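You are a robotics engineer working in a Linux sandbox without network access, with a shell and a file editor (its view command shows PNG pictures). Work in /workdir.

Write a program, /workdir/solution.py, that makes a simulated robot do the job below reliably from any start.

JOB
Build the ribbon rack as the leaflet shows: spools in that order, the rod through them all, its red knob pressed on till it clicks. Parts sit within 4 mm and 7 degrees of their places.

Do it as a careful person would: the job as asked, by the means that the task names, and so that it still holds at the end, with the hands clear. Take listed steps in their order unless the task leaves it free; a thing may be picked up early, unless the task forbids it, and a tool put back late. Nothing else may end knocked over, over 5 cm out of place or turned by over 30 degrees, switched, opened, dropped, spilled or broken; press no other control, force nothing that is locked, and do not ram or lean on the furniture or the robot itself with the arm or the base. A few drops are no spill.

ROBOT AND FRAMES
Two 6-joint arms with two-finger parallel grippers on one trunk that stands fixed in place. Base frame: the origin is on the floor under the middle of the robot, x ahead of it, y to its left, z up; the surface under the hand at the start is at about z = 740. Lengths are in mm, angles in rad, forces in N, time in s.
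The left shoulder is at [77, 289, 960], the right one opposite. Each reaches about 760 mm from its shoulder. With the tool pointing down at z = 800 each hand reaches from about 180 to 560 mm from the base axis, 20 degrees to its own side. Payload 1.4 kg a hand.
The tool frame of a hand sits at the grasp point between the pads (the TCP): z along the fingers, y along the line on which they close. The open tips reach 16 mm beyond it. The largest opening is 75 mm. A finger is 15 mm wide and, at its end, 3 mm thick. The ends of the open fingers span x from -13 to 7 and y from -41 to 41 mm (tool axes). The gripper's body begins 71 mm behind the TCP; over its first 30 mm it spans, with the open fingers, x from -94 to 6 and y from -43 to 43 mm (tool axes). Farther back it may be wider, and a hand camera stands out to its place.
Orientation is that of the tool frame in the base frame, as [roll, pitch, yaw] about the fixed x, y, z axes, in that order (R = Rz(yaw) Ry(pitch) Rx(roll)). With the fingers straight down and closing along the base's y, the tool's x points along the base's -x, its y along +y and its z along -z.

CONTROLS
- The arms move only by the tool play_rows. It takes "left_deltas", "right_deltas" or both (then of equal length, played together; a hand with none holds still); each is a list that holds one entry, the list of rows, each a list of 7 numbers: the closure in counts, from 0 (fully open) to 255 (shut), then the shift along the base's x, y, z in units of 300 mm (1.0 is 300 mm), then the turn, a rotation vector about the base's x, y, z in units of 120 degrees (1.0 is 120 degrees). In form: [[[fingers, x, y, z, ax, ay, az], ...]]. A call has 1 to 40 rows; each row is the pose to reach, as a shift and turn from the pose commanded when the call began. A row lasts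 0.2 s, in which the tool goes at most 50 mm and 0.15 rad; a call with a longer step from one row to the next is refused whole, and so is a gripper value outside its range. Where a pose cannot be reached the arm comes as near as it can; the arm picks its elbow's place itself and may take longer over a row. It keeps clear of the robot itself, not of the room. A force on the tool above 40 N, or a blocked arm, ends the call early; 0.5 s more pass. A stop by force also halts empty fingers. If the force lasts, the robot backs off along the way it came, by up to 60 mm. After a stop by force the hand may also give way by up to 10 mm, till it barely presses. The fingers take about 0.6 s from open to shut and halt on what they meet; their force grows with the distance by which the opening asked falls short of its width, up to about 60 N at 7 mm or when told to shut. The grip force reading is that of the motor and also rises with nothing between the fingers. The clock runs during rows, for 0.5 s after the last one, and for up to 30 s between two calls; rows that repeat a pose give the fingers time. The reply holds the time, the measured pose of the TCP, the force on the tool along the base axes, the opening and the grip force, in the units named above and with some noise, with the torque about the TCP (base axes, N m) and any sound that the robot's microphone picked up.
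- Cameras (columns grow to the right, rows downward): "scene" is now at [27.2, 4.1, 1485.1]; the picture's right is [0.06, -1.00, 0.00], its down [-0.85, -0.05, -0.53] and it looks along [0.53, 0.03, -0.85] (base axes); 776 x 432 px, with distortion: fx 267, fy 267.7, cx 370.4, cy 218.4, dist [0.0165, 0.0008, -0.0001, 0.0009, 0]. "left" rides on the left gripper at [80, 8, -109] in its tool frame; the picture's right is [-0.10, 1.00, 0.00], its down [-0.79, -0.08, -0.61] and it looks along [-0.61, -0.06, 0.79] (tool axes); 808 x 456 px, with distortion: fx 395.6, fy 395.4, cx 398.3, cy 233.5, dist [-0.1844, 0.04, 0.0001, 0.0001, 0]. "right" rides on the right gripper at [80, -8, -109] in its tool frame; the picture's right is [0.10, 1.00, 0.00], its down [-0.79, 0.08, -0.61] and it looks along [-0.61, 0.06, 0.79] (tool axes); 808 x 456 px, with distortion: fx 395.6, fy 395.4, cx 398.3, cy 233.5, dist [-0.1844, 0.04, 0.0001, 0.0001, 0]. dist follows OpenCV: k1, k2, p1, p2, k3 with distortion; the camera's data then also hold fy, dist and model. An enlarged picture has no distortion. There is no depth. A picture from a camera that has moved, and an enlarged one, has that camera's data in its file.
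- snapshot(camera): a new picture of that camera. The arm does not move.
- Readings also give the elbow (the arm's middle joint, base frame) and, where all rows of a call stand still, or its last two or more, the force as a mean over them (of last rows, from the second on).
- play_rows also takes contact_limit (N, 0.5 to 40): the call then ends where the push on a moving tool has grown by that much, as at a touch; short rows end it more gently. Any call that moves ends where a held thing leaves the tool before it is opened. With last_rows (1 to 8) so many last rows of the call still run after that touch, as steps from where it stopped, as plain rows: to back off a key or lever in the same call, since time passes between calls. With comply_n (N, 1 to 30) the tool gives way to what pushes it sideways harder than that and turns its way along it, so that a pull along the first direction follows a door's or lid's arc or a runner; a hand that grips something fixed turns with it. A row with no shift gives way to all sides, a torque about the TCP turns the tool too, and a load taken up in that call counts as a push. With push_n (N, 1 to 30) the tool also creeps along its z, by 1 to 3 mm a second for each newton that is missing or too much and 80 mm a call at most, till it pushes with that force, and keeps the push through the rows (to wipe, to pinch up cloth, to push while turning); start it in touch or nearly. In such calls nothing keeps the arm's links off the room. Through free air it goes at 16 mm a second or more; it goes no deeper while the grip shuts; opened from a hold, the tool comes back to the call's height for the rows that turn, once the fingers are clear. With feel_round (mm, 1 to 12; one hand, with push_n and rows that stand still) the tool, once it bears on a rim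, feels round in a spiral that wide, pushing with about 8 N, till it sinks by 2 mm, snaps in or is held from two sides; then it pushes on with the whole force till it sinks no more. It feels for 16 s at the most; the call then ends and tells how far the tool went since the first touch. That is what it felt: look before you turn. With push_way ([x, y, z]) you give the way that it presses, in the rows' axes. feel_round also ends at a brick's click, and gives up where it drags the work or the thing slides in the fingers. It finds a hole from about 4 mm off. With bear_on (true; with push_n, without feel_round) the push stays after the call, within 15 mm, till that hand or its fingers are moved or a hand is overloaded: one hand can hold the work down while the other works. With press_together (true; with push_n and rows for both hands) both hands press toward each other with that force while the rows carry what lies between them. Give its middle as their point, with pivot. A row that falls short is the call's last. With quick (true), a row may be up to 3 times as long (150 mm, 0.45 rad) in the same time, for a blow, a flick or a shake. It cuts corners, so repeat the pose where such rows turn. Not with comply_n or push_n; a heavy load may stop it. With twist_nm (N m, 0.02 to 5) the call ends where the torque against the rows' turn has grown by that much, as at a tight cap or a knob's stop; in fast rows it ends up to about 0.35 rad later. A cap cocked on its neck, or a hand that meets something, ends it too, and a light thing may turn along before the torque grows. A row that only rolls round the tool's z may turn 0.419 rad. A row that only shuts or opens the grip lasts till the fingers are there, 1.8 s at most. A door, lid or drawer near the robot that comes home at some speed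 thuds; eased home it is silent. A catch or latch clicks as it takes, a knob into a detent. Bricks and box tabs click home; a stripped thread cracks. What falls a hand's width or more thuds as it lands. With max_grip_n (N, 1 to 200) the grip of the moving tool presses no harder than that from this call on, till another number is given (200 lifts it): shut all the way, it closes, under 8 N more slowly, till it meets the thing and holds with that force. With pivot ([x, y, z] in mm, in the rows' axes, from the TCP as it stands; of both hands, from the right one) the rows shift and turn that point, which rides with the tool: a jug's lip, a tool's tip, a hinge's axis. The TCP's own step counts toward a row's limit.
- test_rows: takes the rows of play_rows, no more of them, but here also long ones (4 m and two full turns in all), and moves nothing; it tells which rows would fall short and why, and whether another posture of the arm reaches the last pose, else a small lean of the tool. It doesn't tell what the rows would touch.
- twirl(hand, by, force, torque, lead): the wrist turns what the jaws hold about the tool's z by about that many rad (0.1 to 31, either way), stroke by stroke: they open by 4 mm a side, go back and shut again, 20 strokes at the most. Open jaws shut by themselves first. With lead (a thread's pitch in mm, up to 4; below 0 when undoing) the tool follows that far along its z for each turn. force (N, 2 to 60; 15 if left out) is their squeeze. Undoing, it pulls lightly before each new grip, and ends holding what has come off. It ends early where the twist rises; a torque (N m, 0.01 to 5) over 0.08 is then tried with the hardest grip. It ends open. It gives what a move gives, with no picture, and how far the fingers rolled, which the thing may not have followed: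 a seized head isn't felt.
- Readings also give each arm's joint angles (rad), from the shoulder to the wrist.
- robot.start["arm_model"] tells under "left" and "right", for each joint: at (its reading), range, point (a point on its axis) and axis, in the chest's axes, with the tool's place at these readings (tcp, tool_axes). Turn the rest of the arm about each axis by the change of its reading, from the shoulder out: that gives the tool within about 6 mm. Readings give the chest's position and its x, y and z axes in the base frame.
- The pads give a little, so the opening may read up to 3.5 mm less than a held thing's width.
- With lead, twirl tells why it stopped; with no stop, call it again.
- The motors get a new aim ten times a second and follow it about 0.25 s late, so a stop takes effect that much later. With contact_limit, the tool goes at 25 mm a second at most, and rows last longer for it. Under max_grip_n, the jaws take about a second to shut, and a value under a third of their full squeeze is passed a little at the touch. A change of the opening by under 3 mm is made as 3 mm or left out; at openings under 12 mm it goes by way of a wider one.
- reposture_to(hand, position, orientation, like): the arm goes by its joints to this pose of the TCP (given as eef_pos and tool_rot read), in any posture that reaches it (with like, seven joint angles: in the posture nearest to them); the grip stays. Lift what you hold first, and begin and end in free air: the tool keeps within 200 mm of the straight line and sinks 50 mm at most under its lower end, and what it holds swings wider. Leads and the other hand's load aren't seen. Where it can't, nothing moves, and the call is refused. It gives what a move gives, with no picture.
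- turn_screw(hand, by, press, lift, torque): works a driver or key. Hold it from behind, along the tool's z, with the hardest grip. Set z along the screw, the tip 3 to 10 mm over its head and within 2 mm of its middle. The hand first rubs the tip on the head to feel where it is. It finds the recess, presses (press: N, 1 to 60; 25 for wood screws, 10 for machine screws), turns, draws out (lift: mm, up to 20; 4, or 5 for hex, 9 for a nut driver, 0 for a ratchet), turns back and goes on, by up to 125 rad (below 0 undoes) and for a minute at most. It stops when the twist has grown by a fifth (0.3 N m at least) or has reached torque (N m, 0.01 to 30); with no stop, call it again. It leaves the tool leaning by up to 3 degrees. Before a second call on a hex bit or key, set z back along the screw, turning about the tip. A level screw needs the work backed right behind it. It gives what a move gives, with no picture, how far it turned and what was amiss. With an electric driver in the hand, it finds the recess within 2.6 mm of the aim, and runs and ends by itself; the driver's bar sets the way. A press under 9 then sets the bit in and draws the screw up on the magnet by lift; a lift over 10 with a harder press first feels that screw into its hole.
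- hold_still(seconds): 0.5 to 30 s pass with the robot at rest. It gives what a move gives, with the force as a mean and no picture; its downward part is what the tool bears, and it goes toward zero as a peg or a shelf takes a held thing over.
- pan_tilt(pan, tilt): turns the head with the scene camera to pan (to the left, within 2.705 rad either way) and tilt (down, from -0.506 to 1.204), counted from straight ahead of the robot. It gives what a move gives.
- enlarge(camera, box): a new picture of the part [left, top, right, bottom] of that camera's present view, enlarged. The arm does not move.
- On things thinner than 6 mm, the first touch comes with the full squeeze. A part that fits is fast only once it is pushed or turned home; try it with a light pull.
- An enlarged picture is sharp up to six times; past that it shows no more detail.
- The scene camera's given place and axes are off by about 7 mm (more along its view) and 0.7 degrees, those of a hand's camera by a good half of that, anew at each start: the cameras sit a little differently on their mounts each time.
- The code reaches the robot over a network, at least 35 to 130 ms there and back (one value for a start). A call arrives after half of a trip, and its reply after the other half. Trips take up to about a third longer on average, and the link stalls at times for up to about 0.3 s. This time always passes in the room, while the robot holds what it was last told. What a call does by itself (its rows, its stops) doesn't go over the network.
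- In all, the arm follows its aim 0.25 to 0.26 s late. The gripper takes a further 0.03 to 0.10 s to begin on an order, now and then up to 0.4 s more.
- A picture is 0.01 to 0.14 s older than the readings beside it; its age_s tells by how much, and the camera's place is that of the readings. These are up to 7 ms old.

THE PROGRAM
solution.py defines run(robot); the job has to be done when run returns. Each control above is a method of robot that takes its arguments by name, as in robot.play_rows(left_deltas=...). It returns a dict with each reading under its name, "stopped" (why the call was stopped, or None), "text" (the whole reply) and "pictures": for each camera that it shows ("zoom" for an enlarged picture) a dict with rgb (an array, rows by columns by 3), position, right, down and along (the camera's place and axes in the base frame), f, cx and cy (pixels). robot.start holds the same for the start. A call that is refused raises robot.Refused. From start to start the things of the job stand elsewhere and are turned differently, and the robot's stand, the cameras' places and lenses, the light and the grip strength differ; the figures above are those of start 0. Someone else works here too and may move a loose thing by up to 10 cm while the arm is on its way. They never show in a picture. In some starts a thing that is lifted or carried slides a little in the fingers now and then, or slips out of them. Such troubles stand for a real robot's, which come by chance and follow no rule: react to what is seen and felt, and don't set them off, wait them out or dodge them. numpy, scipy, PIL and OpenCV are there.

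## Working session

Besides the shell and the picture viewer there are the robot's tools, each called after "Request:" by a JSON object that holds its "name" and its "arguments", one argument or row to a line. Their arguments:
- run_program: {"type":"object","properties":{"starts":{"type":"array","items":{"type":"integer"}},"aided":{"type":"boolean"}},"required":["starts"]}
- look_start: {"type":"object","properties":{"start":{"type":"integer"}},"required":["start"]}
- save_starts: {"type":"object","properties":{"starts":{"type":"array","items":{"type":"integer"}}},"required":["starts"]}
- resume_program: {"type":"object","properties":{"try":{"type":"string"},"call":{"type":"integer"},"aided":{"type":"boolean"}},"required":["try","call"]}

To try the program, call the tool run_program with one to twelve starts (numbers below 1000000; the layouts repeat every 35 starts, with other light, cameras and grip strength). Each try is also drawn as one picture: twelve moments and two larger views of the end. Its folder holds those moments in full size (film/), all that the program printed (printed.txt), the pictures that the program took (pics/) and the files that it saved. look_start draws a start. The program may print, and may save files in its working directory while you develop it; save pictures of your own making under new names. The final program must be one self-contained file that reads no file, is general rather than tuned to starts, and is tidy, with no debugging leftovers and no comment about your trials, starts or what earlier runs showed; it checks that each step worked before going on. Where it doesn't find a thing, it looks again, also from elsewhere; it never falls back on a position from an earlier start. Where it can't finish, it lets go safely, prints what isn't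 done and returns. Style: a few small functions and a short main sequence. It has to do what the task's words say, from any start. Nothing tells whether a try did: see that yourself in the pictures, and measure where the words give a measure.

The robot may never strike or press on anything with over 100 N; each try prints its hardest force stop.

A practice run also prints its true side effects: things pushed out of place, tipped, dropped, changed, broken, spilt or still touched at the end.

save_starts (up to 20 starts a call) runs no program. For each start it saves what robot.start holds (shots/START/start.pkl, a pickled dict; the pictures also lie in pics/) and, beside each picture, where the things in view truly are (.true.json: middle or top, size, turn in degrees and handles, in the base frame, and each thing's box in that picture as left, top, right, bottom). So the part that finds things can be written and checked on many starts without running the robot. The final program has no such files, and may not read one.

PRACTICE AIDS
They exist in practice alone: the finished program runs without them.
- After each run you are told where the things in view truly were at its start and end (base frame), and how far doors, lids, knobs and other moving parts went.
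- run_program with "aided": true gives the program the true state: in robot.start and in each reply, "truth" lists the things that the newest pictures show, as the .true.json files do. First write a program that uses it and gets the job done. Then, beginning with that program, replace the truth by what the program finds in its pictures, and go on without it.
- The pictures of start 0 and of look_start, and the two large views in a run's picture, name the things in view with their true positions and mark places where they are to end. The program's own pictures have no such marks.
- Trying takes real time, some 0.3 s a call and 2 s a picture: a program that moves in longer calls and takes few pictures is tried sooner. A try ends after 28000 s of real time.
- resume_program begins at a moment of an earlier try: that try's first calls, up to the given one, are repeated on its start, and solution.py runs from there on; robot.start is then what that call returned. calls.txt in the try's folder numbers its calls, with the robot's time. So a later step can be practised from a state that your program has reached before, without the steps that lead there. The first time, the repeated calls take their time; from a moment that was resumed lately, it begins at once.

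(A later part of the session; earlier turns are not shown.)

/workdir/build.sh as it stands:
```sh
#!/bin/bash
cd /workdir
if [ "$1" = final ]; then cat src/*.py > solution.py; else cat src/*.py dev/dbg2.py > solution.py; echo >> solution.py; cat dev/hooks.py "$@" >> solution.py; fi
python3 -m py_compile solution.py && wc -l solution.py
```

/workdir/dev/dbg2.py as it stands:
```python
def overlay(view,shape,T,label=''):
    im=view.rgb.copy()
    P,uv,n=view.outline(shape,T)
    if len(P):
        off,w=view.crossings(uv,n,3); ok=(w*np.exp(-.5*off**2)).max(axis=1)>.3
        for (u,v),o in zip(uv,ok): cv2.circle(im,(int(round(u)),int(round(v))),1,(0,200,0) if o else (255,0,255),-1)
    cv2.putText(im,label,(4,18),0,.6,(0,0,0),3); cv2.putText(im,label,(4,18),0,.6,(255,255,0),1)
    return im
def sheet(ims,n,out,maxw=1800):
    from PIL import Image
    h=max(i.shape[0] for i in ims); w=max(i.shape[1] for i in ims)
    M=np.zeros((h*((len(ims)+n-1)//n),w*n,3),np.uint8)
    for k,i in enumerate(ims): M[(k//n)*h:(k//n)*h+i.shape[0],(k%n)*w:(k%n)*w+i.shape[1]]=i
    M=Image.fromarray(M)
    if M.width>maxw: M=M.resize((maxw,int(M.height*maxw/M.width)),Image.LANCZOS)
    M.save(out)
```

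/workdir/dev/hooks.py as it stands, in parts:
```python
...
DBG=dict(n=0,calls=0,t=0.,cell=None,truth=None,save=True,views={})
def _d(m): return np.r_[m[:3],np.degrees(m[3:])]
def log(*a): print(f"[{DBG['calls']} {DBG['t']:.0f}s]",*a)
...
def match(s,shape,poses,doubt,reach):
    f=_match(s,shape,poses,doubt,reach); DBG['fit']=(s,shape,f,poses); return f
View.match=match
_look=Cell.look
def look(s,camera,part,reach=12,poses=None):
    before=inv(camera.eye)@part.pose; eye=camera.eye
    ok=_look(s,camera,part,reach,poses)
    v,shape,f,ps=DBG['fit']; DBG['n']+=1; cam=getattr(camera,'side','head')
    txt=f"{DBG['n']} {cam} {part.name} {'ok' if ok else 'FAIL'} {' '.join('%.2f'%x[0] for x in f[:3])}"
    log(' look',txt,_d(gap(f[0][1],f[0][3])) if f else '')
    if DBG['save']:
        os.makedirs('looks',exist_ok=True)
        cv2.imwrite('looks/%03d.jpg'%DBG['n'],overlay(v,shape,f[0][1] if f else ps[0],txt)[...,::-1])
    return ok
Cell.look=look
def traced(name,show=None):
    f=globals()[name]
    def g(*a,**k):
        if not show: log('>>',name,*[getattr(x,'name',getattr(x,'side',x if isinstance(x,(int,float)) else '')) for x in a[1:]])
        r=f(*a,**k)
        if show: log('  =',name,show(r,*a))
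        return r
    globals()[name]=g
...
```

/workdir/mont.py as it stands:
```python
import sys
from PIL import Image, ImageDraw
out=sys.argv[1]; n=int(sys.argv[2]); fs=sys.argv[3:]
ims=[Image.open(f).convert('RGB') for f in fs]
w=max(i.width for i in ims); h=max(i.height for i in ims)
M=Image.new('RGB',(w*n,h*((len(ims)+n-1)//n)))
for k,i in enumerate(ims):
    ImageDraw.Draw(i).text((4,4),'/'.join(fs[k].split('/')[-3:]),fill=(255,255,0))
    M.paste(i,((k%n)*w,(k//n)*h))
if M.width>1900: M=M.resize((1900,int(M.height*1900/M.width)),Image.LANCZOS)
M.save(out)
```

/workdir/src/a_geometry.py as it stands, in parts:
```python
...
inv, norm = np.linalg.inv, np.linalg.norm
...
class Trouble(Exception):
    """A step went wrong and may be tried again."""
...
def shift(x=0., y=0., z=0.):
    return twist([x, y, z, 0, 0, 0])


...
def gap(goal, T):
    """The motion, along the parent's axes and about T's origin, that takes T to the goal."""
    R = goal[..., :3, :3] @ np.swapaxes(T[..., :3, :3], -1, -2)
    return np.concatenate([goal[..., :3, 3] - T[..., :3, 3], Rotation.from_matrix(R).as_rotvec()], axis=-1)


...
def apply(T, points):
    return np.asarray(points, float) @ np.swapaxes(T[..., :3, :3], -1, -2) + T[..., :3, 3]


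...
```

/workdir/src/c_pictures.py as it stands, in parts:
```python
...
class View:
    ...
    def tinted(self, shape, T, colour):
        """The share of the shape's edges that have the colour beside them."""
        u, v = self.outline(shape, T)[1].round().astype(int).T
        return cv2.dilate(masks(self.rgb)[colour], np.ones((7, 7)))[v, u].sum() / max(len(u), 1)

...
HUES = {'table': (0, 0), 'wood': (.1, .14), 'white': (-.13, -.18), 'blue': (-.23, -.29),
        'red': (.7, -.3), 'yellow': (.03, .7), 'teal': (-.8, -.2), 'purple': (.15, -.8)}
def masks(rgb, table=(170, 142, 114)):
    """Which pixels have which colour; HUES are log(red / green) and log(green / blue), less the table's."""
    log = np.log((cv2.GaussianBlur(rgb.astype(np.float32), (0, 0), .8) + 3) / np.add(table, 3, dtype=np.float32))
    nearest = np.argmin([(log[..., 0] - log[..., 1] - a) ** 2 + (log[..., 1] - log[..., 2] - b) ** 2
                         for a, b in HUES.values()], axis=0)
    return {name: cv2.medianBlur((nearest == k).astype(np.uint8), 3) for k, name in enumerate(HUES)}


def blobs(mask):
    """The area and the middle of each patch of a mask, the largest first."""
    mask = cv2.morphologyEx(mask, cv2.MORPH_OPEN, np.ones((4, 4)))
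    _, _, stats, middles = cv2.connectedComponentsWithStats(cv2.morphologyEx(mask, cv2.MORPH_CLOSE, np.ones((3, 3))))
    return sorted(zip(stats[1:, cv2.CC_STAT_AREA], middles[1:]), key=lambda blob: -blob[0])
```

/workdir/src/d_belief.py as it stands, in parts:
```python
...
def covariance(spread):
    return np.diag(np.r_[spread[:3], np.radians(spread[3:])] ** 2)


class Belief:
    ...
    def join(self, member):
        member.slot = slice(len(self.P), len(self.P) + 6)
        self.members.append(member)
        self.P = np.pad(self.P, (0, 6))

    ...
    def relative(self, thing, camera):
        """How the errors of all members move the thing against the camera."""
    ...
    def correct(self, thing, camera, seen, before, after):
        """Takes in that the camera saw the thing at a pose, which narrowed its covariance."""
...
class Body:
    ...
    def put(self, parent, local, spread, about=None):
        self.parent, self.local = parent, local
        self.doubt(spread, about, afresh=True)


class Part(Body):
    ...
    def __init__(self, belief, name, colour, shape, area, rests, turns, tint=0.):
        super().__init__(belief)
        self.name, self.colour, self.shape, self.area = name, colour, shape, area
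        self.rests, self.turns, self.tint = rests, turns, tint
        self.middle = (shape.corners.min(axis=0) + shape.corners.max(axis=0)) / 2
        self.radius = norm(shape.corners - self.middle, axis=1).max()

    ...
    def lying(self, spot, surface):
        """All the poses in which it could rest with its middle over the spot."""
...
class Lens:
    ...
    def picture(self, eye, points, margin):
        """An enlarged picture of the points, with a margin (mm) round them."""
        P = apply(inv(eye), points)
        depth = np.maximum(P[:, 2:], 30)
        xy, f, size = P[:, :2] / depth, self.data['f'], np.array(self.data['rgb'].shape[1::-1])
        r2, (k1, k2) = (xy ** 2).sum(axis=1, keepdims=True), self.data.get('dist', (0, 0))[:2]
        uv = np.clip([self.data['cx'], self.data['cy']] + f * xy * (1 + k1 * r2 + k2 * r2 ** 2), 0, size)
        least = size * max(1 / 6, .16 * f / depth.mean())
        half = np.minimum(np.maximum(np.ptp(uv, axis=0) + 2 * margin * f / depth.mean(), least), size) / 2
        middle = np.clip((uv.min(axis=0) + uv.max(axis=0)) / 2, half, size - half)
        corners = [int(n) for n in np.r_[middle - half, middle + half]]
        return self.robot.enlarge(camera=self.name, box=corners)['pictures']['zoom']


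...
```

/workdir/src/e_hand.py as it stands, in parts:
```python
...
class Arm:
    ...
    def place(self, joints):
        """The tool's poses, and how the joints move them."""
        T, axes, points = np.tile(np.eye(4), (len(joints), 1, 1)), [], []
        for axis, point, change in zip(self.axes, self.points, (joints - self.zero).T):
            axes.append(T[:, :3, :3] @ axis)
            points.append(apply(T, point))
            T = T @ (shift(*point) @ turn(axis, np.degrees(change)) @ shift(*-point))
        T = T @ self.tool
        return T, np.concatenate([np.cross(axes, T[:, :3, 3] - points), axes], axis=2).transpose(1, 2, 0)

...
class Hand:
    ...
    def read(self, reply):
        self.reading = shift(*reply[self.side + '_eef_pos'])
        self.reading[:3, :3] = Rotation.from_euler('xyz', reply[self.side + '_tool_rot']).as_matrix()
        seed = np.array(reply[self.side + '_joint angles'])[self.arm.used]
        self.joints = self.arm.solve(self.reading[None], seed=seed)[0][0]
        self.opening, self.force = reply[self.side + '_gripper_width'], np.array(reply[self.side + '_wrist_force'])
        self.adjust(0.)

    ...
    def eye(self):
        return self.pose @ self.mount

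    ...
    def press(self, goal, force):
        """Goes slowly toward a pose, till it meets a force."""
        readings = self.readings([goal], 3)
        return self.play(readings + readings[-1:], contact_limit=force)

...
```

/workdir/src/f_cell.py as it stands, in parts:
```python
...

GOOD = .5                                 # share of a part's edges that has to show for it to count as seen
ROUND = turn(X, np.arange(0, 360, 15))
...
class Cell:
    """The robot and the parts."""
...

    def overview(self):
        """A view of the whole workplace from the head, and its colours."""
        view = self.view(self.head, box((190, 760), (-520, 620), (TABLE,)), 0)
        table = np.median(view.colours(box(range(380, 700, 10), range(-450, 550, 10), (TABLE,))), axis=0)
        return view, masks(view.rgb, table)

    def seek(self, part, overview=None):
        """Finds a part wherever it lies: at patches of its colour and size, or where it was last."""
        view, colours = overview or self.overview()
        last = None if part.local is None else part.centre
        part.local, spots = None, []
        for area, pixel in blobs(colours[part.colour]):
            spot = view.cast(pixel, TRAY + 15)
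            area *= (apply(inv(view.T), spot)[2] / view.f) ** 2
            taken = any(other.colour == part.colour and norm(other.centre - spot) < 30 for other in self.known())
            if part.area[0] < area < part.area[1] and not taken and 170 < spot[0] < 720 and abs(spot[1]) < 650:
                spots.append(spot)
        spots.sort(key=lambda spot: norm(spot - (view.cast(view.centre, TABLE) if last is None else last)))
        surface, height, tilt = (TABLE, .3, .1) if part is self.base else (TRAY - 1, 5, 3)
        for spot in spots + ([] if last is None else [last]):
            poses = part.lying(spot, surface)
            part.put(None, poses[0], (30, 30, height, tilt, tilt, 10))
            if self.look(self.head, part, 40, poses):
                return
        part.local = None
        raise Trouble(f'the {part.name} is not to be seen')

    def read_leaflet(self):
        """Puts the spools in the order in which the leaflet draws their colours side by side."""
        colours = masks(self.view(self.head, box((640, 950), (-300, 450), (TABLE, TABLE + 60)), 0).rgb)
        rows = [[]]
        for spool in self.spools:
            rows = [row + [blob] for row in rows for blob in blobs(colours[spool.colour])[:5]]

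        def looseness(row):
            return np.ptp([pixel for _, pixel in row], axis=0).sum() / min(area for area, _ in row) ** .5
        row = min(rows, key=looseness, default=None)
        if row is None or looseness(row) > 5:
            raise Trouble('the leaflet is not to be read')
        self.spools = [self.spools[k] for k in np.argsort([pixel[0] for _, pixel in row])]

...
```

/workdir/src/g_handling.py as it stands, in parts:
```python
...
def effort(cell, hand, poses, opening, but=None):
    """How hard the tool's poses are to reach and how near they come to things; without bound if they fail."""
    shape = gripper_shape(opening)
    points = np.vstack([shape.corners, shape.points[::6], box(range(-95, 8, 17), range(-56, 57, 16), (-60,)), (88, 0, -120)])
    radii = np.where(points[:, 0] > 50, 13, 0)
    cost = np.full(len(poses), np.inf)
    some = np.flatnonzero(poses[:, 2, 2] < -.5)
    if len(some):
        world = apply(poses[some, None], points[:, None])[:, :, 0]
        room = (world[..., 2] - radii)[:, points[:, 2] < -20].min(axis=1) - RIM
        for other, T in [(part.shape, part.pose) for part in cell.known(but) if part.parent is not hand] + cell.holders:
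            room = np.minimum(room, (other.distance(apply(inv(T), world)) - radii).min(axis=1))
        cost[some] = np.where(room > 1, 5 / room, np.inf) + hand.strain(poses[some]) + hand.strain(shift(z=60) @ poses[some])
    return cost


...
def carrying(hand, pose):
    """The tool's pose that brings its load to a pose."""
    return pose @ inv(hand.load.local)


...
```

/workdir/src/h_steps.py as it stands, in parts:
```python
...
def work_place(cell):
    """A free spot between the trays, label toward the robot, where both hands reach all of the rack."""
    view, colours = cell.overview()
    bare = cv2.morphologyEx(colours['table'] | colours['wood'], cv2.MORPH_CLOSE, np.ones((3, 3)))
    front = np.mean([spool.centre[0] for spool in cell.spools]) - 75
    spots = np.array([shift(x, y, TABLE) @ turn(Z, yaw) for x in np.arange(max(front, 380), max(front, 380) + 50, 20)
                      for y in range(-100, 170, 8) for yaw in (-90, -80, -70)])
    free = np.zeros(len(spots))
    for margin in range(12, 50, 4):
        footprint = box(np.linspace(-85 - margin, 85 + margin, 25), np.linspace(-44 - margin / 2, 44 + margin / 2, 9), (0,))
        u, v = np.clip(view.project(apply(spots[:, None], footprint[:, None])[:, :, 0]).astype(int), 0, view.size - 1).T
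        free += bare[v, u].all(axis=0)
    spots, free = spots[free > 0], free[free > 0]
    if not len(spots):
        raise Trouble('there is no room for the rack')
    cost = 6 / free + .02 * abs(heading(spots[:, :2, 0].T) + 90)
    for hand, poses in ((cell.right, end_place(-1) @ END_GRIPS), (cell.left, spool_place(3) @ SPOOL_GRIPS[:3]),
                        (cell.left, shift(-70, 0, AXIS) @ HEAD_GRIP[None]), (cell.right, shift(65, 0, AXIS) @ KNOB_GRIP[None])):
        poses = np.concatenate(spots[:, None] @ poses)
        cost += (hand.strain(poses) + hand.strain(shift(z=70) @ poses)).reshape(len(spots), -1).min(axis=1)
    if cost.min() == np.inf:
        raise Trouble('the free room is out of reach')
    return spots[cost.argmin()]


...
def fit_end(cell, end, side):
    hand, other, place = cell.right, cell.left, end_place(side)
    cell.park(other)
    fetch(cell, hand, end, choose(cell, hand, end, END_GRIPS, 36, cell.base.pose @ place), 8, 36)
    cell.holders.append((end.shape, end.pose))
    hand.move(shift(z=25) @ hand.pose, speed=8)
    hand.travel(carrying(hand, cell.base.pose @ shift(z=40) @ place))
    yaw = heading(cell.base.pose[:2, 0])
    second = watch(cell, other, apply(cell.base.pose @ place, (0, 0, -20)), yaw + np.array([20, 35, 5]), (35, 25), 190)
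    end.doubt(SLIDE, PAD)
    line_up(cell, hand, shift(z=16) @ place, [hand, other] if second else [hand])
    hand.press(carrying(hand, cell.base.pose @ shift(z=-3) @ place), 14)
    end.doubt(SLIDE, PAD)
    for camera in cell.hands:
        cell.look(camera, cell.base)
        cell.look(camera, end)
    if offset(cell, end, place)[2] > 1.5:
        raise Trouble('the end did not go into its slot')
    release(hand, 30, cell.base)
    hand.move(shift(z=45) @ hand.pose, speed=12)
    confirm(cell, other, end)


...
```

```bash
cd /workdir; python3 - <<'E'
def sub(p,a,b):
    s=open(p).read(); assert s.count(a)==1,(p,a,s.count(a)); open(p,'w').write(s.replace(a,b))
sub('src/a_geometry.py','''    return np.asarray(points, float) @ np.swapaxes(T[..., :3, :3], -1, -2) + T[..., :3, 3]''',
'''    """The points as seen from the parent of a pose, or of each of many poses."""
    return np.asarray(points, float) @ np.swapaxes(T[..., :3, :3], -1, -2) + (T[:, None] if T.ndim > 2 else T)[..., :3, 3]''')
sub('src/e_hand.py','points.append(apply(T, point))','points.append(apply(T, [point])[:, 0])')
sub('src/g_handling.py','apply(poses[some, None], points[:, None])[:, :, 0]','apply(poses[some], points)')
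sub('src/h_steps.py','apply(spots[:, None], footprint[:, None])[:, :, 0]','apply(spots, footprint)')
s=open('src/f_cell.py').read()
a=s.index('    def look('); b=s.index('    def overview')
s=s[:a]+'''    def sight(self, camera, part, reach, poses):
        """The best fit of the part near any of the poses: its score, its start, and what the belief takes in."""
        view = self.view(camera, apply(part.pose, part.shape.corners), reach, part)
        ray = part.centre - camera.eye[:3, 3]
        blur = .06 + .15 * norm(ray) / view.f
        bias = covariance(np.repeat([blur, np.degrees(blur / part.radius)], 3))
        bias[:3, :3] += np.outer(ray, ray) * (.4 * blur / part.radius) ** 2
        A = self.belief.relative(part, camera)
        doubt = A @ self.belief.P @ A.T + bias
        for score, T, narrowed, start in view.match(part.shape, poses, doubt, reach):
            if not part.tint or view.tinted(part.shape, T, part.colour) > part.tint:
                return score, start, (T, doubt, narrowed)
        return 0., None, None

    def look(self, camera, part, reach=12):
        """Looks for a part within reach of where it is believed to be."""
        score, _, seen = self.sight(camera, part, reach, [part.pose])
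        if score > GOOD:
            self.belief.correct(part, camera, *seen)
        return score > GOOD

'''+s[b:]
a=s.index('        for spot in spots + (['); b=s.index('    def read_leaflet')
s=s[:a]+'''        spread, best = (30, 30, height, tilt, tilt, 10), (0., None, None)
        for spot in spots + ([] if last is None else [last]):
            if best[0] < SURE:
                poses = part.lying(spot, surface)
                part.put(None, poses[0], spread)
                best = max(best, self.sight(self.head, part, 40, poses), key=lambda sight: sight[0])
        part.local = None
        if best[0] < GOOD:
            raise Trouble(f'the {part.name} is not to be seen')
        part.put(None, best[1], spread)
        self.belief.correct(part, self.head, *best[2])

'''+s[b:]
s=s.replace("GOOD = .5                                 # share of a part's edges that has to show for it to count as seen","GOOD, SURE = .5, .68                      # shares of a part's edges that show where it is seen, and seen well")
open('src/f_cell.py','w').write(s)
s=open('dev/hooks.py').read()
a=s.index('_look=Cell.look'); b=s.index('def traced')
s=s[:a]+'''_sight=Cell.sight
def sight(s,camera,part,reach,poses):
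    r=_sight(s,camera,part,reach,poses)
    v,shape,f,ps=DBG['fit']; DBG['n']+=1; cam=getattr(camera,'side','head')
    txt=f"{DBG['n']} {cam} {part.name} {'ok' if r[0]>GOOD else 'FAIL'} {' '.join('%.2f'%x[0] for x in f[:2])}"
    log(' look',txt,_d(gap(f[0][1],f[0][3])) if f else '')
    if DBG['save']:
        os.makedirs('looks',exist_ok=True)
        cv2.imwrite('looks/%03d.jpg'%DBG['n'],overlay(v,shape,f[0][1] if f else ps[0],txt)[...,::-1])
    return r
Cell.sight=sight
'''+s[b:]
open('dev/hooks.py','w').write(s)
E
cat > dev/sub.py <<'E'
def sub(p,a,b,n=1):
    p='/workdir/'+p; s=open(p).read(); assert s.count(a)==n,(p,a,s.count(a)); open(p,'w').write(s.replace(a,b))
def between(p,a,b,new):
    p='/workdir/'+p; s=open(p).read(); i=s.index(a); j=s.index(b,i+1) if b else len(s); open(p,'w').write(s[:i]+new+s[j:])
E
./build.sh
```

```text
1122 solution.py
```

Request:
{"name": "run_program", "arguments": {
  "starts": [0]
}}

```text
start 0: the program ran to its end; ended at 131 s after 113 calls; force stops 0; side effects: rr end a is still touched; picture: runs/014_start0/film.png
truly, at the start (base frame, mm): ribbon rack base middle [451.0, -31.0, 759.0], turned -150.0 degrees; red ribbon spool middle [429.0, 216.0, 773.0], turned -6.0 degrees; yellow ribbon spool middle [310.0, 329.0, 773.0], turned -6.0 degrees; teal ribbon spool middle [439.0, 315.0, 773.0], turned -6.0 degrees; purple ribbon spool middle [300.0, 230.0, 773.0], turned -6.0 degrees; white rack end middle [464.0, -261.0, 781.0], turned -104.0 degrees; white rack end middle [450.0, -319.0, 781.0], turned -104.0 degrees; wooden ribbon rod middle [315.0, -281.0, 760.0], turned -100.0 degrees; red end knob middle [388.0, -366.0, 754.0], turned -104.0 degrees; ribbon rod tray middle [384.0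, -298.0, 748.0], turned -104.0 degrees; ribbon spool tray middle [369.0, 273.0, 749.0], turned -96.0 degrees; roller handle middle [590.0, -261.0, 765.0], turned -90.0 degrees; iron type holder middle [590.0, 240.0, 750.0], turned -90.0 degrees
truly, at the end (base frame, mm): ribbon rack base middle [424.0, -38.0, 759.0], turned -90.0 degrees; red ribbon spool middle [429.0, 216.0, 773.0], turned -6.0 degrees; yellow ribbon spool middle [310.0, 329.0, 773.0], turned -6.0 degrees; teal ribbon spool middle [439.0, 315.0, 773.0], turned -6.0 degrees; purple ribbon spool middle [300.0, 230.0, 773.0], turned -6.0 degrees; white rack end middle [425.0, -97.0, 791.0], turned -89.0 degrees; white rack end middle [450.0, -319.0, 781.0], turned -104.0 degrees; wooden ribbon rod middle [315.0, -281.0, 760.0], turned -98.0 degrees; red end knob middle [388.0, -366.0, 754.0], turned -104.0 degrees; ribbon rod tray middle [384.0, -298.0, 748.0], turned -104.0 degrees; roller handle middle [590.0, -261.0, 765.0], turned -90.0 degrees; ribbon spool tray middle [369.0, 273.0, 749.0], turned -96.0 degrees; iron type holder middle [590.0, 240.0, 750.0], turned -90.0 degrees; ribbon rack leaflet middle [812.0, 2.0, 873.0], turned -83.0 degrees
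k 32 left end ok 0.76 0.76 [ 1.8 -0.2 -1.1 -0.7  4.   0. ]
[92 118s]  look 33 right base ok 0.75 0.35 [-0.9  0.2  0.  -0.   0.   0.2]
[93 118s]  look 34 right end ok 0.75 0.75 [-0.  -0.  -0.   0.2  0.  -0.1]
[94 118s]  look 35 left base ok 0.81 0.81 [-0.2  0.2  0.   0.1 -0.   0. ]
[95 118s]  look 36 left end ok 0.78 0.78 [-0.  -0.  -0.2 -0.1  0.1  0. ]
[98 122s]  look 37 right base ok 0.75 0.42 [ 0.1  0.8  0.3  0.  -0.1  0.1]
[99 122s]  look 38 right end ok 0.75 0.75 [-0.  -0.  -0.   0.1  0.  -0.1]
[100 122s]  look 39 left base ok 0.81 0.81 [-0.1  0.1 -0.   0.  -0.   0. ]
[101 122s]  look 40 left end ok 0.76 0.76 [-0.  -0.1 -0.  -0.   0.   0. ]
[105 126s]  look 41 right base ok 0.75 0.41 [-0. -0.  0. -0.  0. -0.]
[106 126s]  look 42 right end ok 0.76 0.76 [-0.   0.  -0.   0.1  0.  -0. ]
[107 126s]  look 43 left base ok 0.80 0.80 [-0.1  0.1  0.   0.  -0.   0. ]
[108 126s]  look 44 left end ok 0.77 0.77 [-0. -0. -0. -0.  0.  0.]
[109 130s]    STOP play_rows stopped in row 6 (right hand): the force on the tool changed by as much as was asked; the commanded pose now lies on the row's line, as far along as the tool got
[109 130s]    call {'contact_limit': 14} F [[0.2, 0.0, 1.3]]
[110 130s]  look 45 left base ok 0.81 0.81 [-0.1  0.1  0.   0.  -0.   0. ]
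[111 130s]  look 46 left end ok 0.88 0.88 [0.1 0.3 0.1 0.1 0.  0.3]
[112 130s]  look 47 right base ok 0.76 0.43 [ 0.2 -0.6 -0.4 -0.1  0.  -0.1]
[113 130s]  look 48 right end ok 0.71 0.71 [-0.   0.   0.   0.1 -0.  -0.1]
[113 130s]   = offset ('end', array([-0.1,  0.3, 10. ,  0.1,  0.1,  0.1]))
[113 130s] Traceback (most recent call last):
  File "solution.py", line 1118, in run
    try: _run(Spy(robot))
         ~~~~^^^^^^^^^^^^
  File "solution.py", line 1038, in run
    fit_end(cell, end, side)
    ~~~~~~~^^^^^^^^^^^^^^^^^
  File "solution.py", line 1098, in g
    r=f(*a,**k)
  File "solution.py", line 1006, in fit_end
    raise Trouble('the end did not go into its slot')
<run_path>.Trouble: the end did not go into its slot

[113 130s] offsets left [ 0.3 -0.4  1.4 -0.5  0.9 -0.5]
[113 130s] offsets right [0.2 0.4 0.2 1.  2.  3.1]
[113 130s] base [420.9 -37.7 758. ] -90
[113 130s] red spool [430.  217.3 767.4] 84
[113 130s] yellow spool [313.  333.8 764.9] 83
[113 130s] teal spool [442.4 317.8 766.5] 83
[113 130s] purple spool [300.5 232.6 767. ] 83
[113 130s] end [421.  -96.6 789. ] -90
[113 130s] end [ 444.7 -319.   778.6] 76
[113 130s] rod [ 517.2 -290.2  762.7] -103
[113 130s] knob [ 381.8 -364.6  751.4] -33
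```

```bash
cd /workdir; head -c 5500 runs/014_start0/printed.txt; tail -8 runs/014_start0/calls.txt | cut -c1-600; L=runs/014_start0/looks; python3 mont.py /tmp/a.png 2 $L/012.jpg $L/013.jpg $L/045.jpg $L/046.jpg $L/047.jpg $L/048.jpg
```

```text
[0 0s] >> find_parts
[9 9s]  look 1 head base ok 0.78 0.78 [14.8  2.  -5.   0.4 -0.   1.5]
[10 9s]  look 2 head red spool ok 0.72 0.72 [ -1.  -10.9  -5.6   0.4  -0.1 -10.7]
[11 9s]  look 3 head yellow spool FAIL 0.22 0.22 [-18.5 -15.8   2.4  -5.7   1.3  10.6]
[12 9s]  look 4 head yellow spool ok 0.79 0.79 [ -0.1 -12.8  -8.6   0.4  -0.1   2.7]
[13 9s]  look 5 head teal spool ok 0.75 0.74 [ -1.8 -11.5  -5.9   0.5  -0.1 -10.9]
[14 9s]  look 6 head purple spool ok 0.75 0.75 [ -1.7  -7.9  -5.3   0.5  -0.1 -10.7]
[15 9s]  look 7 head end FAIL 0.39 0.37 [-21.5 -10.4  -1.   -6.6   1.2   0. ]
[16 9s]  look 8 head end ok 0.82 0.82 [-5.   4.6 -1.  -0.3 -1.1  7.5]
[17 9s]  look 9 head end FAIL 0.40 0.37 [-20.9 -11.4  -1.6  -6.9   1.1  -0.1]
[18 9s]  look 10 head end ok 0.72 0.71 [-6.   5.5 -1.7 -1.4 -2.4  7.5]
[19 9s]  look 11 head rod ok 0.55 0.55 [-49.8  12.    4.6   1.7  -0.4   1.1]
[20 9s]  look 12 head knob ok 0.77 0.66 [10.6 -7.3 -3.5  0.6  0.7  0. ]
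[20 9s] >> study_base
[22 9s]  look 13 head base ok 0.78 0.78 [11.1  1.8  0.3  0.1  0.   5.8]
[23 9s]   = label_votes 0.005
[25 22s]  look 14 right base ok 0.71 0.38 [-8.3  1.9  7.8  1.6 -0.9  2.7]
[25 22s]   = label_votes 0.0
[27 25s]  look 15 right base ok 0.69 0.38 [-1.   3.8  1.5  0.3 -0.1  0.2]
[27 25s]   = label_votes 0.0
[29 28s]  look 16 right base ok 0.70 0.31 [ 2.5 -3.9  0.9 -0.4 -0.1 -0.4]
[29 28s]   = label_votes 0.0
[32 38s]  look 17 left base ok 0.78 0.45 [-3.3 -8.4  4.  -1.2  0.4  0.1]
[33 38s]   = label_votes -0.095
[35 41s]  look 18 left base ok 0.77 0.40 [-1.  -2.4  0.5 -0.1 -0.  -0.2]
[36 41s]   = label_votes -0.096
[38 45s]  look 19 left base ok 0.80 0.40 [ 1.7  4.9 -1.   0.4  0.1  0.5]
[39 45s]   = label_votes -0.096
[40 50s] >> set_base
[41 50s]   = work_place (array([420., -36., 740.]), -90)
[41 50s]   = choose ('left', 2.81, 'z', array([ -2.,  -1., -10.]), 'yaw', -150)
[41 50s]   = choose ('left', 2.85, 'z', array([ -2.,  -1., -10.]), 'yaw', -150)
[41 50s]   = choose ('left', 1.18, 'z', array([ 3.,  2., -9.]), 'yaw', 30)
[41 50s]   = choose ('right', 0.65, 'z', array([  1.,   1., -10.]), 'yaw', 30)
[41 50s]   = choose ('right', 1.58, 'z', array([  1.,   1., -10.]), 'yaw', 30)
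[41 50s]   = choose ('right', 0.65, 'z', array([  1.,   1., -10.]), 'yaw', 30)
[41 50s] >> fetch right base  57.5 75
[45 57s]  look 20 right base ok 0.70 0.30 [-2.8  0.4 -3.3  0.   0.   0.1]
[47 59s]  look 21 right base ok 0.73 0.39 [-1.7  1.4 -0.6  0.   0.   0.2]
[49 61s]  look 22 right base ok 0.67 0.39 [-0.6  0.1 -0.1 -0.  -0.  -0.1]
[55 69s]    grip right 57.1
[58 74s]  look 23 right base ok 0.74 0.42 [ 0.2  0.   0.7 -0.   0.   0.1]
[60 77s]    call {'contact_limit': 10} F [[-0.5, -0.4, 0.4]]
[64 81s]  look 24 right base ok 0.76 0.40 [0.6 1.  1.1 0.3 0.  0.2]
[67 88s]  look 25 head base ok 0.74 0.47 [ 2.7  0.  -0.1 -0.   0.  -0.3]
[67 88s] >> fit_end end 1
[67 88s]   = choose ('right', 0.6, 'z', array([  3.,  -1., -10.]), 'yaw', -14)
[67 88s] >> fetch right end  8 36
[71 94s]  look 26 right end ok 0.81 0.67 [-1.8 -6.   5.8 -0.9 -1.8 -0. ]
[73 95s]  look 27 right end ok 0.66 0.19 [-0.6 -0.8 -3.4  0.   1.4 -0.1]
[76 98s]  look 28 right end ok 0.69 0.15 [ 0.2  0.5 -1.7  0.2  0.9  0. ]
[79 102s]    grip right 7.4
[82 111s] >> line_up right  
[83 111s]  look 29 right base ok 0.75 0.41 [ 2.2  0.3  0.9  0.3 -0.2 -0.2]
[84 111s]  look 30 right end ok 0.76 0.53 [ 1.8  0.3 -1.4  0.3 -3.5 -0. ]
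[85 111s]  look 31 left base ok 0.81 0.44 [-0.9 -3.2  0.7 -0.1  0.1 -0.1]
[86 111s]  look 32 left end ok 0.76 0.76 [ 1.8 -0.2 -1.1 -0.7  4.   0. ]
[92 118s]  look 33 right base ok 0.75 0.35 [-0.9  0.2  0.  -0.   0.   0.2]
[93 118s]  look 34 right end ok 0.75 0.75 [-0.  -0.  -0.   0.2  0.  -0.1]
[94 118s]  look 35 left base ok 0.81 0.81 [-0.2  0.2  0.   0.1 -0.   0. ]
[95 118s]  look 36 left end ok 0.78 0.78 [-0.  -0.  -0.2 -0.1  0.1  0. ]
[98 122s]  look 37 right base ok 0.75 0.42 [ 0.1  0.8  0.3  0.  -0.1  0.1]
[99 122s]  look 38 right end ok 0.75 0.75 [-0.  -0.  -0.   0.1  0.  -0.1]
[100 122s]  look 39 left base ok 0.81 0.81 [-0.1  0.1 -0.   0.  -0.   0. ]
[101 122s]  look 40 left end ok 0.76 0.76 [-0.  -0.1 -0.  -0.   0.   0. ]
[105 126s]  look 41 right base ok 0.75 0.41 [-0. -0.  0. -0.  0. -0.]
[106 126s]  look 42 right end ok 0.76 0.76 [-0.   0.  -0.   0.1  0.  -0. ]
[107 126s]  look 43 left base ok 0.80 0.80 [-0.1  0.1  0.   0.  -0.   0. ]
[108 126s]  look 44 left end ok 0.77 0.77 [-0. -0. -0. -0.  0.  0.]
[109 130s]    STOP play_rows stopped in row 6 (right hand): the force on the tool changed by as much as was asked; the commanded pose now lies on the row's line, as far along as the tool got
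[109 130s]    call {'contact_limit': 14} F [[0.2, 0.0, 1.3]]
[110 130s]  look 45 left base ok 0.81 0.81 [-0.1  0.1  0.   0.  -0.   0. ]
[111 130s]  look 46 left end ok 0.88 0.88 [0.1 0.3 0.1 0.1 0.  0.3]
[112 130s]  look 47 right base ok 0.76 0.43 [ 0.2 -0.6 -0.4 -0.1  0.  -0.1]
[113 130s]  look 48 right end ok 0.71 0.71 [-0.   0.   0.   0.1 -0.  -0.1]
[113 130s]   = offset ('end', array([-0.1,  0.3, 10. ,  0.1,  0.1,  0.1]))
[113 130s] Traceback (most recent call last):
  File "solution.py", line 1118, in run
    try: _run(Spy(robot))
         ~~~~^^^^^^^^^^^^
  File "solution.py", line 1038, in run
    fit_end(cell, end, side)
    ~~~~~~~^^^^^^^^^^^^^^^^^
  File "solution.py", line 1098, in g
    r=f(*a,**k)
  File "solution.py", line 1006, in fit_end
    raise Trouble('the end did not go into its slot')
<run_path>.Trouble: the end did not go into its slot

[113 130s] offsets left106 127.0 s enlarge
107 127.3 s enlarge
108 127.7 s enlarge
109 129.8 s play_rows
110 129.9 s enlarge
111 130.3 s enlarge
112 130.6 s enlarge
113 131.2 s enlarge
```

View /tmp/a.png

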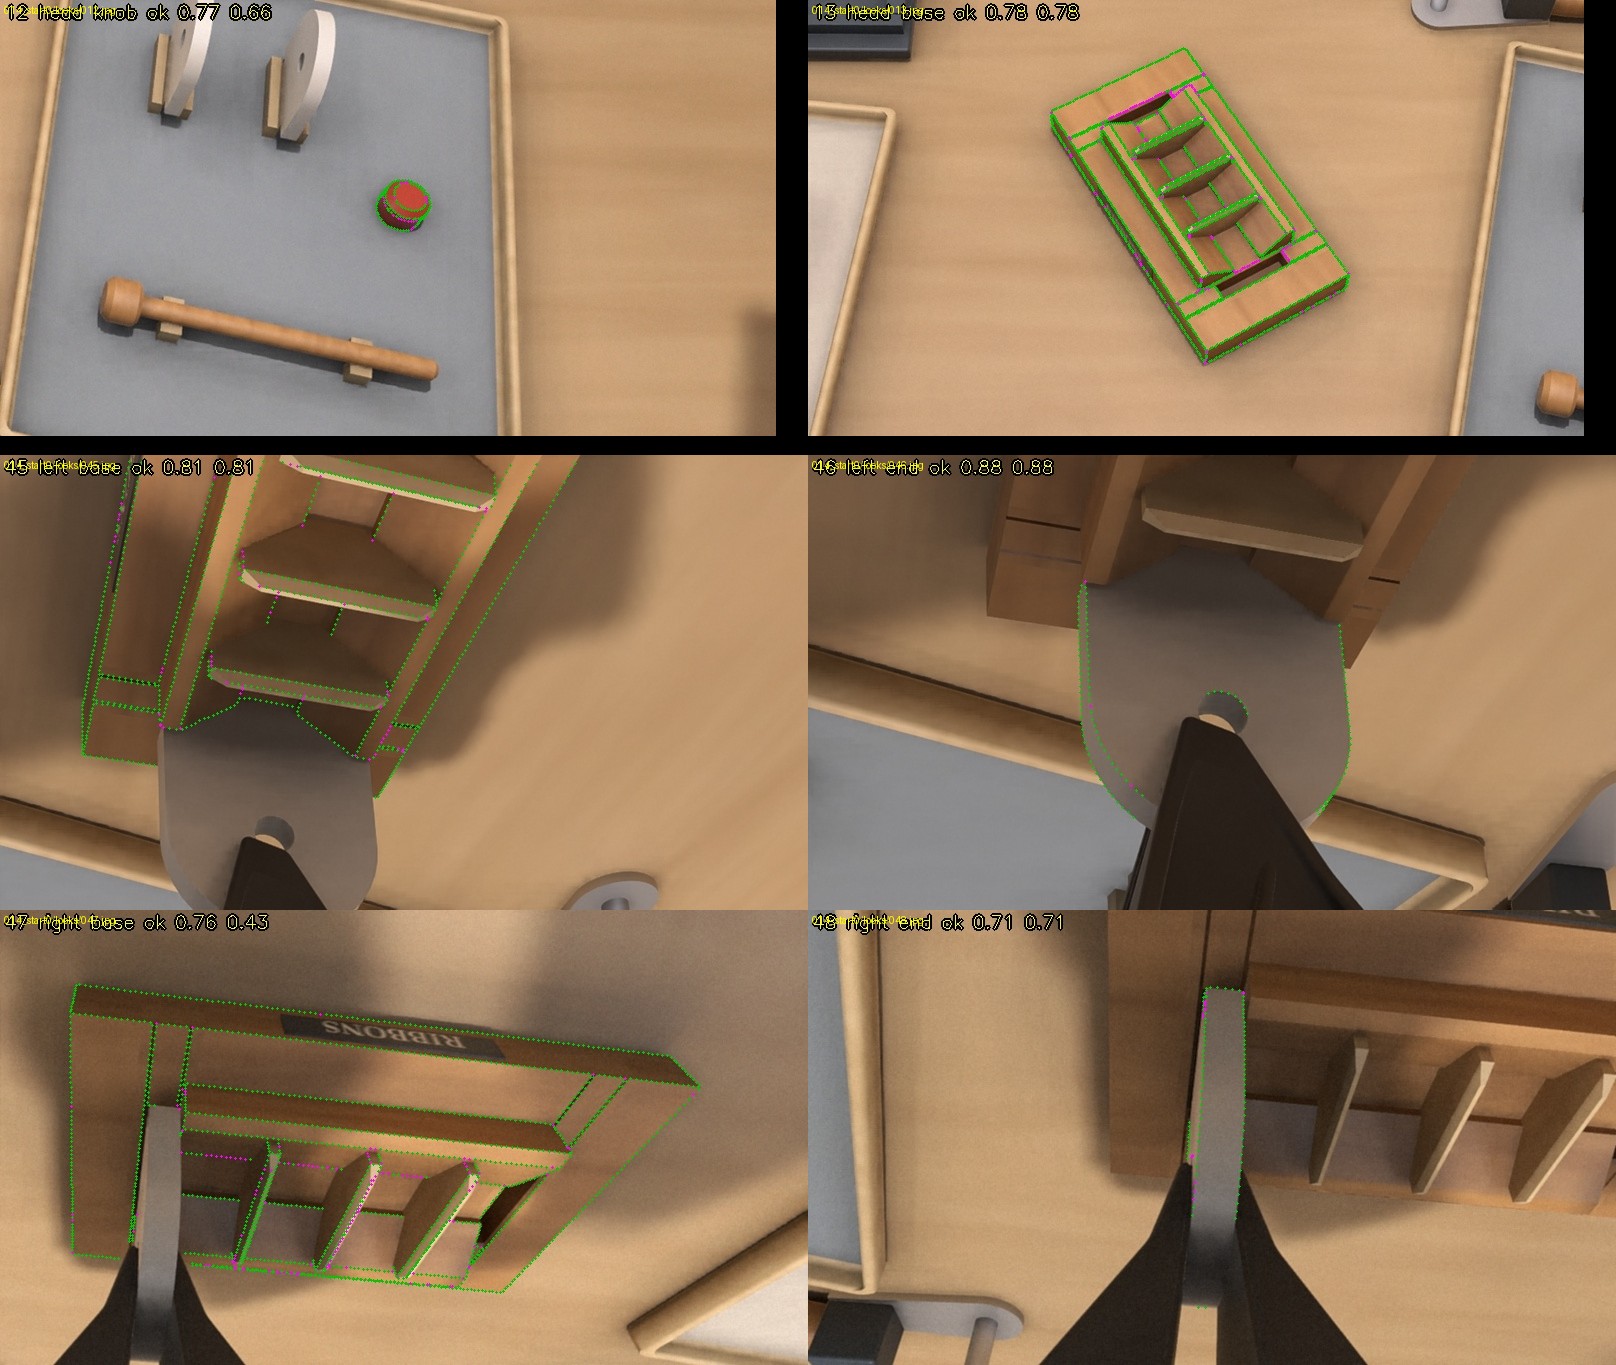

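```bash
cd /workdir; python3 - <<'E'
exec(open('dev/sub.py').read())
sub('src/c_pictures.py','''    mask = cv2.morphologyEx(mask, cv2.MORPH_OPEN, np.ones((4, 4)))
''','')
sub('src/c_pictures.py','''    return {name: cv2.medianBlur((nearest == k).astype(np.uint8), 3) for k, name in enumerate(HUES)}
''','''    found = {name: cv2.medianBlur((nearest == k).astype(np.uint8), 3) for k, name in enumerate(HUES)}
    return found | {'white': cv2.morphologyEx(found['white'], cv2.MORPH_OPEN, np.ones((4, 4)))}
''')
between('src/d_belief.py','        least = size','        middle =','''        share = ((np.ptp(uv, axis=0) + 2 * margin * f / depth.mean()) / size).max()
        half = size * np.clip(share, max(1 / 6, .16 * f / depth.mean()), 1) / 2
''')
sub('src/h_steps.py','hand.press(carrying(hand, cell.base.pose @ shift(z=-3) @ place), 14)','hand.press(carrying(hand, cell.base.pose @ shift(z=-10) @ place), 32)')
E
./build.sh
```

```text
1122 solution.py
```

Request:
{"name": "run_program", "arguments": {
  "starts": [0]
}}

```text
start 0: the program ran to its end; ended at 226 s after 209 calls; force stops 0; side effects: rr red is still touched; picture: runs/015_start0/film.png
truly, at the start (base frame, mm): ribbon rack base middle [451.0, -31.0, 759.0], turned -150.0 degrees; red ribbon spool middle [429.0, 216.0, 773.0], turned -6.0 degrees; yellow ribbon spool middle [310.0, 329.0, 773.0], turned -6.0 degrees; teal ribbon spool middle [439.0, 315.0, 773.0], turned -6.0 degrees; purple ribbon spool middle [300.0, 230.0, 773.0], turned -6.0 degrees; white rack end middle [464.0, -261.0, 781.0], turned -104.0 degrees; white rack end middle [450.0, -319.0, 781.0], turned -104.0 degrees; wooden ribbon rod middle [315.0, -281.0, 760.0], turned -100.0 degrees; red end knob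 middle [388.0, -366.0, 754.0], turned -104.0 degrees; ribbon rod tray middle [384.0, -298.0, 748.0], turned -104.0 degrees; ribbon spool tray middle [369.0, 273.0, 749.0], turned -96.0 degrees; roller handle middle [590.0, -261.0, 765.0], turned -90.0 degrees; iron type holder middle [590.0, 240.0, 750.0], turned -90.0 degrees
truly, at the end (base frame, mm): ribbon rack base middle [424.0, -39.0, 759.0], turned -90.0 degrees; red ribbon spool middle [425.0, 162.0, 891.0], turned -136.0 degrees; yellow ribbon spool middle [310.0, 329.0, 774.0], turned -8.0 degrees; teal ribbon spool middle [439.0, 315.0, 774.0], turned -6.0 degrees; purple ribbon spool middle [299.0, 230.0, 774.0], turned -6.0 degrees; white rack end middle [424.0, -98.0, 781.0], turned -90.0 degrees; white rack end middle [424.0, 20.0, 781.0], turned -90.0 degrees; wooden ribbon rod middle [315.0, -281.0, 760.0], turned -96.0 degrees; red end knob middle [388.0, -366.0, 754.0], turned -104.0 degrees; ribbon spool tray middle [369.0, 273.0, 749.0], turned -96.0 degrees; iron type holder middle [590.0, 240.0, 750.0], turned -90.0 degrees; ribbon rod tray middle [384.0, -298.0, 748.0], turned -104.0 degrees; roller handle middle [590.0, -261.0, 765.0], turned -90.0 degrees; ribbon rack leaflet middle [812.0, 2.0, 873.0], turned -83.0 degrees
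 look 78 left red spool ok 0.86 0.16 [-3.5 -0.9  2.7 -0.2  0.   0. ]
[196 214s]  look 79 left red spool ok 0.80 0.15 [ 0.1 -2.   1.5 -0.2 -0.2 -0.2]
[199 217s]  look 80 left red spool ok 0.73 0.11 [-0.9  0.1 -0.   0.   0.  -0.1]
[202 221s]    grip left 52.9
[204 224s] >> line_up left   1
[205 224s]  look 81 left base ok 0.67 0.65 [ 0.9  2.9 -2.1  0.3  0.1  0.2]
[206 224s]  look 82 left red spool ok 0.72 0.16 [-0.3 -0.4  0.7  0.  -0.  -0. ]
[207 224s]  look 83 head base ok 0.63 0.63 [ 0.4 -0.2 -0.5 -0.   0.  -0. ]
[208 224s]  look 84 head red spool FAIL 0.86 0.85 [ 0.3  0.9  1.4  0.2 -0.  -0.2]
[208 224s] Traceback (most recent call last):
  File "solution.py", line 1118, in run
    try: _run(Spy(robot))
         ~~~~^^^^^^^^^^^^
  File "solution.py", line 1040, in run
    fit_spool(cell, spool, k)
    ~~~~~~~~~^^^^^^^^^^^^^^^^
  File "solution.py", line 1098, in g
    r=f(*a,**k)
  File "solution.py", line 1020, in fit_spool
    line_up(cell, hand, shift(z=60) @ inward @ place, [hand, cell.head], 1)
    ~~~~~~~^^^^^^^^^^^^^^^^^^^^^^^^^^^^^^^^^^^^^^^^^^^^^^^^^^^^^^^^^^^^^^^^
  File "solution.py", line 1098, in g
    r=f(*a,**k)
  File "solution.py", line 861, in line_up
    hand.settle(carrying(hand, cell.base.pose @ place), within)
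    ~~~~~~~~~~~^^^^^^^^^^^^^^^^^^^^^^^^^^^^^^^^^^^^^^^^^^^^^^^^
  File "solution.py", line 643, in settle
    self.move(goal, speed=8)
    ~~~~~~~~~^^^^^^^^^^^^^^^
  File "solution.py", line 634, in move
    reply = self.play(readings[first:first + 24])
  File "solution.py", line 626, in play
    reply = self.robot.play_rows(**{self.side + '_deltas': self.rows(readings)}, **options)
  File "solution.py", line 1070, in g
    r=f(**kw); DBG['calls']+=1; DBG['t']=r.get('time',DBG['t']) or DBG['t']
           ~~~~~~~~~~~~^^
Refused: row 1 steps farther than a row can; nothing moved

[208 224s] offsets left [ 0.6 -0.3  0.9 -0.3  1.1 -0. ]
[208 224s] offsets right [0.1 0.1 0.4 0.9 2.1 3. ]
[208 224s] base [419.3 -39.6 758. ] -90
[208 224s] red spool [421.6 159.7 888.5] -95
[208 224s] yellow spool [312.1 333.2 764.8] 84
[208 224s] teal spool [441.4 317.2 766.8] 83
[208 224s] purple spool [299.3 231.6 767.9] 83
[208 224s] end [419.  -98.7 778.7] -90
[208 224s] end [419.9  19.6 778.8] -90
[208 224s] rod [ 517.2 -291.3  761.3] -104
[208 224s] knob [ 380.8 -365.3  751.2] -42
```

```bash
cd /workdir; grep -v ' look .* ok' runs/015_start0/printed.txt | head -50 | cut -c1-250;  grep 'head rod' runs/015_start0/printed.txt; L=runs/015_start0/looks; python3 mont.py /tmp/a.png 2 $L/011.jpg $L/081.jpg $L/082.jpg $L/084.jpg
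```

```text
[0 0s] >> find_parts
[11 9s]  look 3 head yellow spool FAIL 0.23 0.22 [-19.7 -16.8   2.   -6.7   1.5  10.5]
[15 9s]  look 7 head end FAIL 0.39 0.37 [-20.5 -11.   -1.   -6.2   1.1   0.4]
[17 9s]  look 9 head end FAIL 0.43 0.37 [-53.3  -6.5   1.4  -6.1   1.9  -2.5]
[20 9s] >> study_base
[23 9s]   = label_votes 0.002
[25 22s]   = label_votes 0.0
[27 24s]   = label_votes 0.0
[29 28s]   = label_votes 0.0
[33 37s]   = label_votes -0.095
[36 40s]   = label_votes -0.096
[39 44s]   = label_votes -0.096
[40 49s] >> set_base
[41 49s]   = work_place (array([420., -36., 740.]), -90)
[41 49s]   = choose ('left', 2.79, 'z', array([ -2.,  -1., -10.]), 'yaw', -150)
[41 49s]   = choose ('left', 2.82, 'z', array([ -2.,  -1., -10.]), 'yaw', -150)
[41 49s]   = choose ('left', 1.18, 'z', array([ 3.,  2., -9.]), 'yaw', 30)
[41 49s]   = choose ('right', 0.65, 'z', array([  2.,   1., -10.]), 'yaw', 30)
[41 49s]   = choose ('right', 1.58, 'z', array([  2.,   1., -10.]), 'yaw', 30)
[41 49s]   = choose ('right', 0.64, 'z', array([  2.,   1., -10.]), 'yaw', 30)
[41 49s] >> fetch right base  57.5 75
[54 67s]    grip right 57.1
[59 76s]    call {'contact_limit': 10} F [[-1.9, -0.8, 2.3]]
[66 86s] >> fit_end end 1
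[66 86s]   = choose ('right', 0.61, 'z', array([  3.,  -1., -10.]), 'yaw', -14)
[66 86s] >> fetch right end  8 36
[79 101s]    grip right 7.4
[82 110s] >> line_up right  
[126 144s]    call {'contact_limit': 32} F [[-2.5, -1.8, 17.2]]
[130 144s]   = offset ('end', array([-0. ,  0. , -0.4,  0.2,  0. ,  0.1]))
[134 149s] >> fit_end end -1
[135 154s]   = choose ('right', 0.93, 'z', array([  3.,  -1., -10.]), 'yaw', -14)
[135 154s] >> fetch right end  8 36
[149 170s]    grip right 7.4
[152 180s] >> line_up right  
[181 202s]    call {'contact_limit': 32} F [[-2.0, -1.3, 12.5]]
[185 202s]   = offset ('end', array([-0.1,  0.3, -0.5, -0. ,  0.2,  0.1]))
[189 207s] >> fit_spool red spool 0
[190 208s]   = choose ('left', 0.79, 'z', array([ -0.,  -2., -10.]), 'yaw', -96)
[190 208s] >> fetch left red spool  53 75
[202 221s]    grip left 52.9
[204 224s] >> line_up left   1
[208 224s]  look 84 head red spool FAIL 0.86 0.85 [ 0.3  0.9  1.4  0.2 -0.  -0.2]
[208 224s] Traceback (most recent call last):
  File "solution.py", line 1118, in run
    try: _run(Spy(robot))
         ~~~~^^^^^^^^^^^^
  File "solution.py", line 1040, in run
    fit_spool(cell, spool, k)
    ~~~~~~~~~^^^^^^^^^^^^^^^^
[19 9s]  look 11 head rod ok 0.55 0.55 [-51.8  10.2   4.9   0.6  -0.1   0.2]
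```

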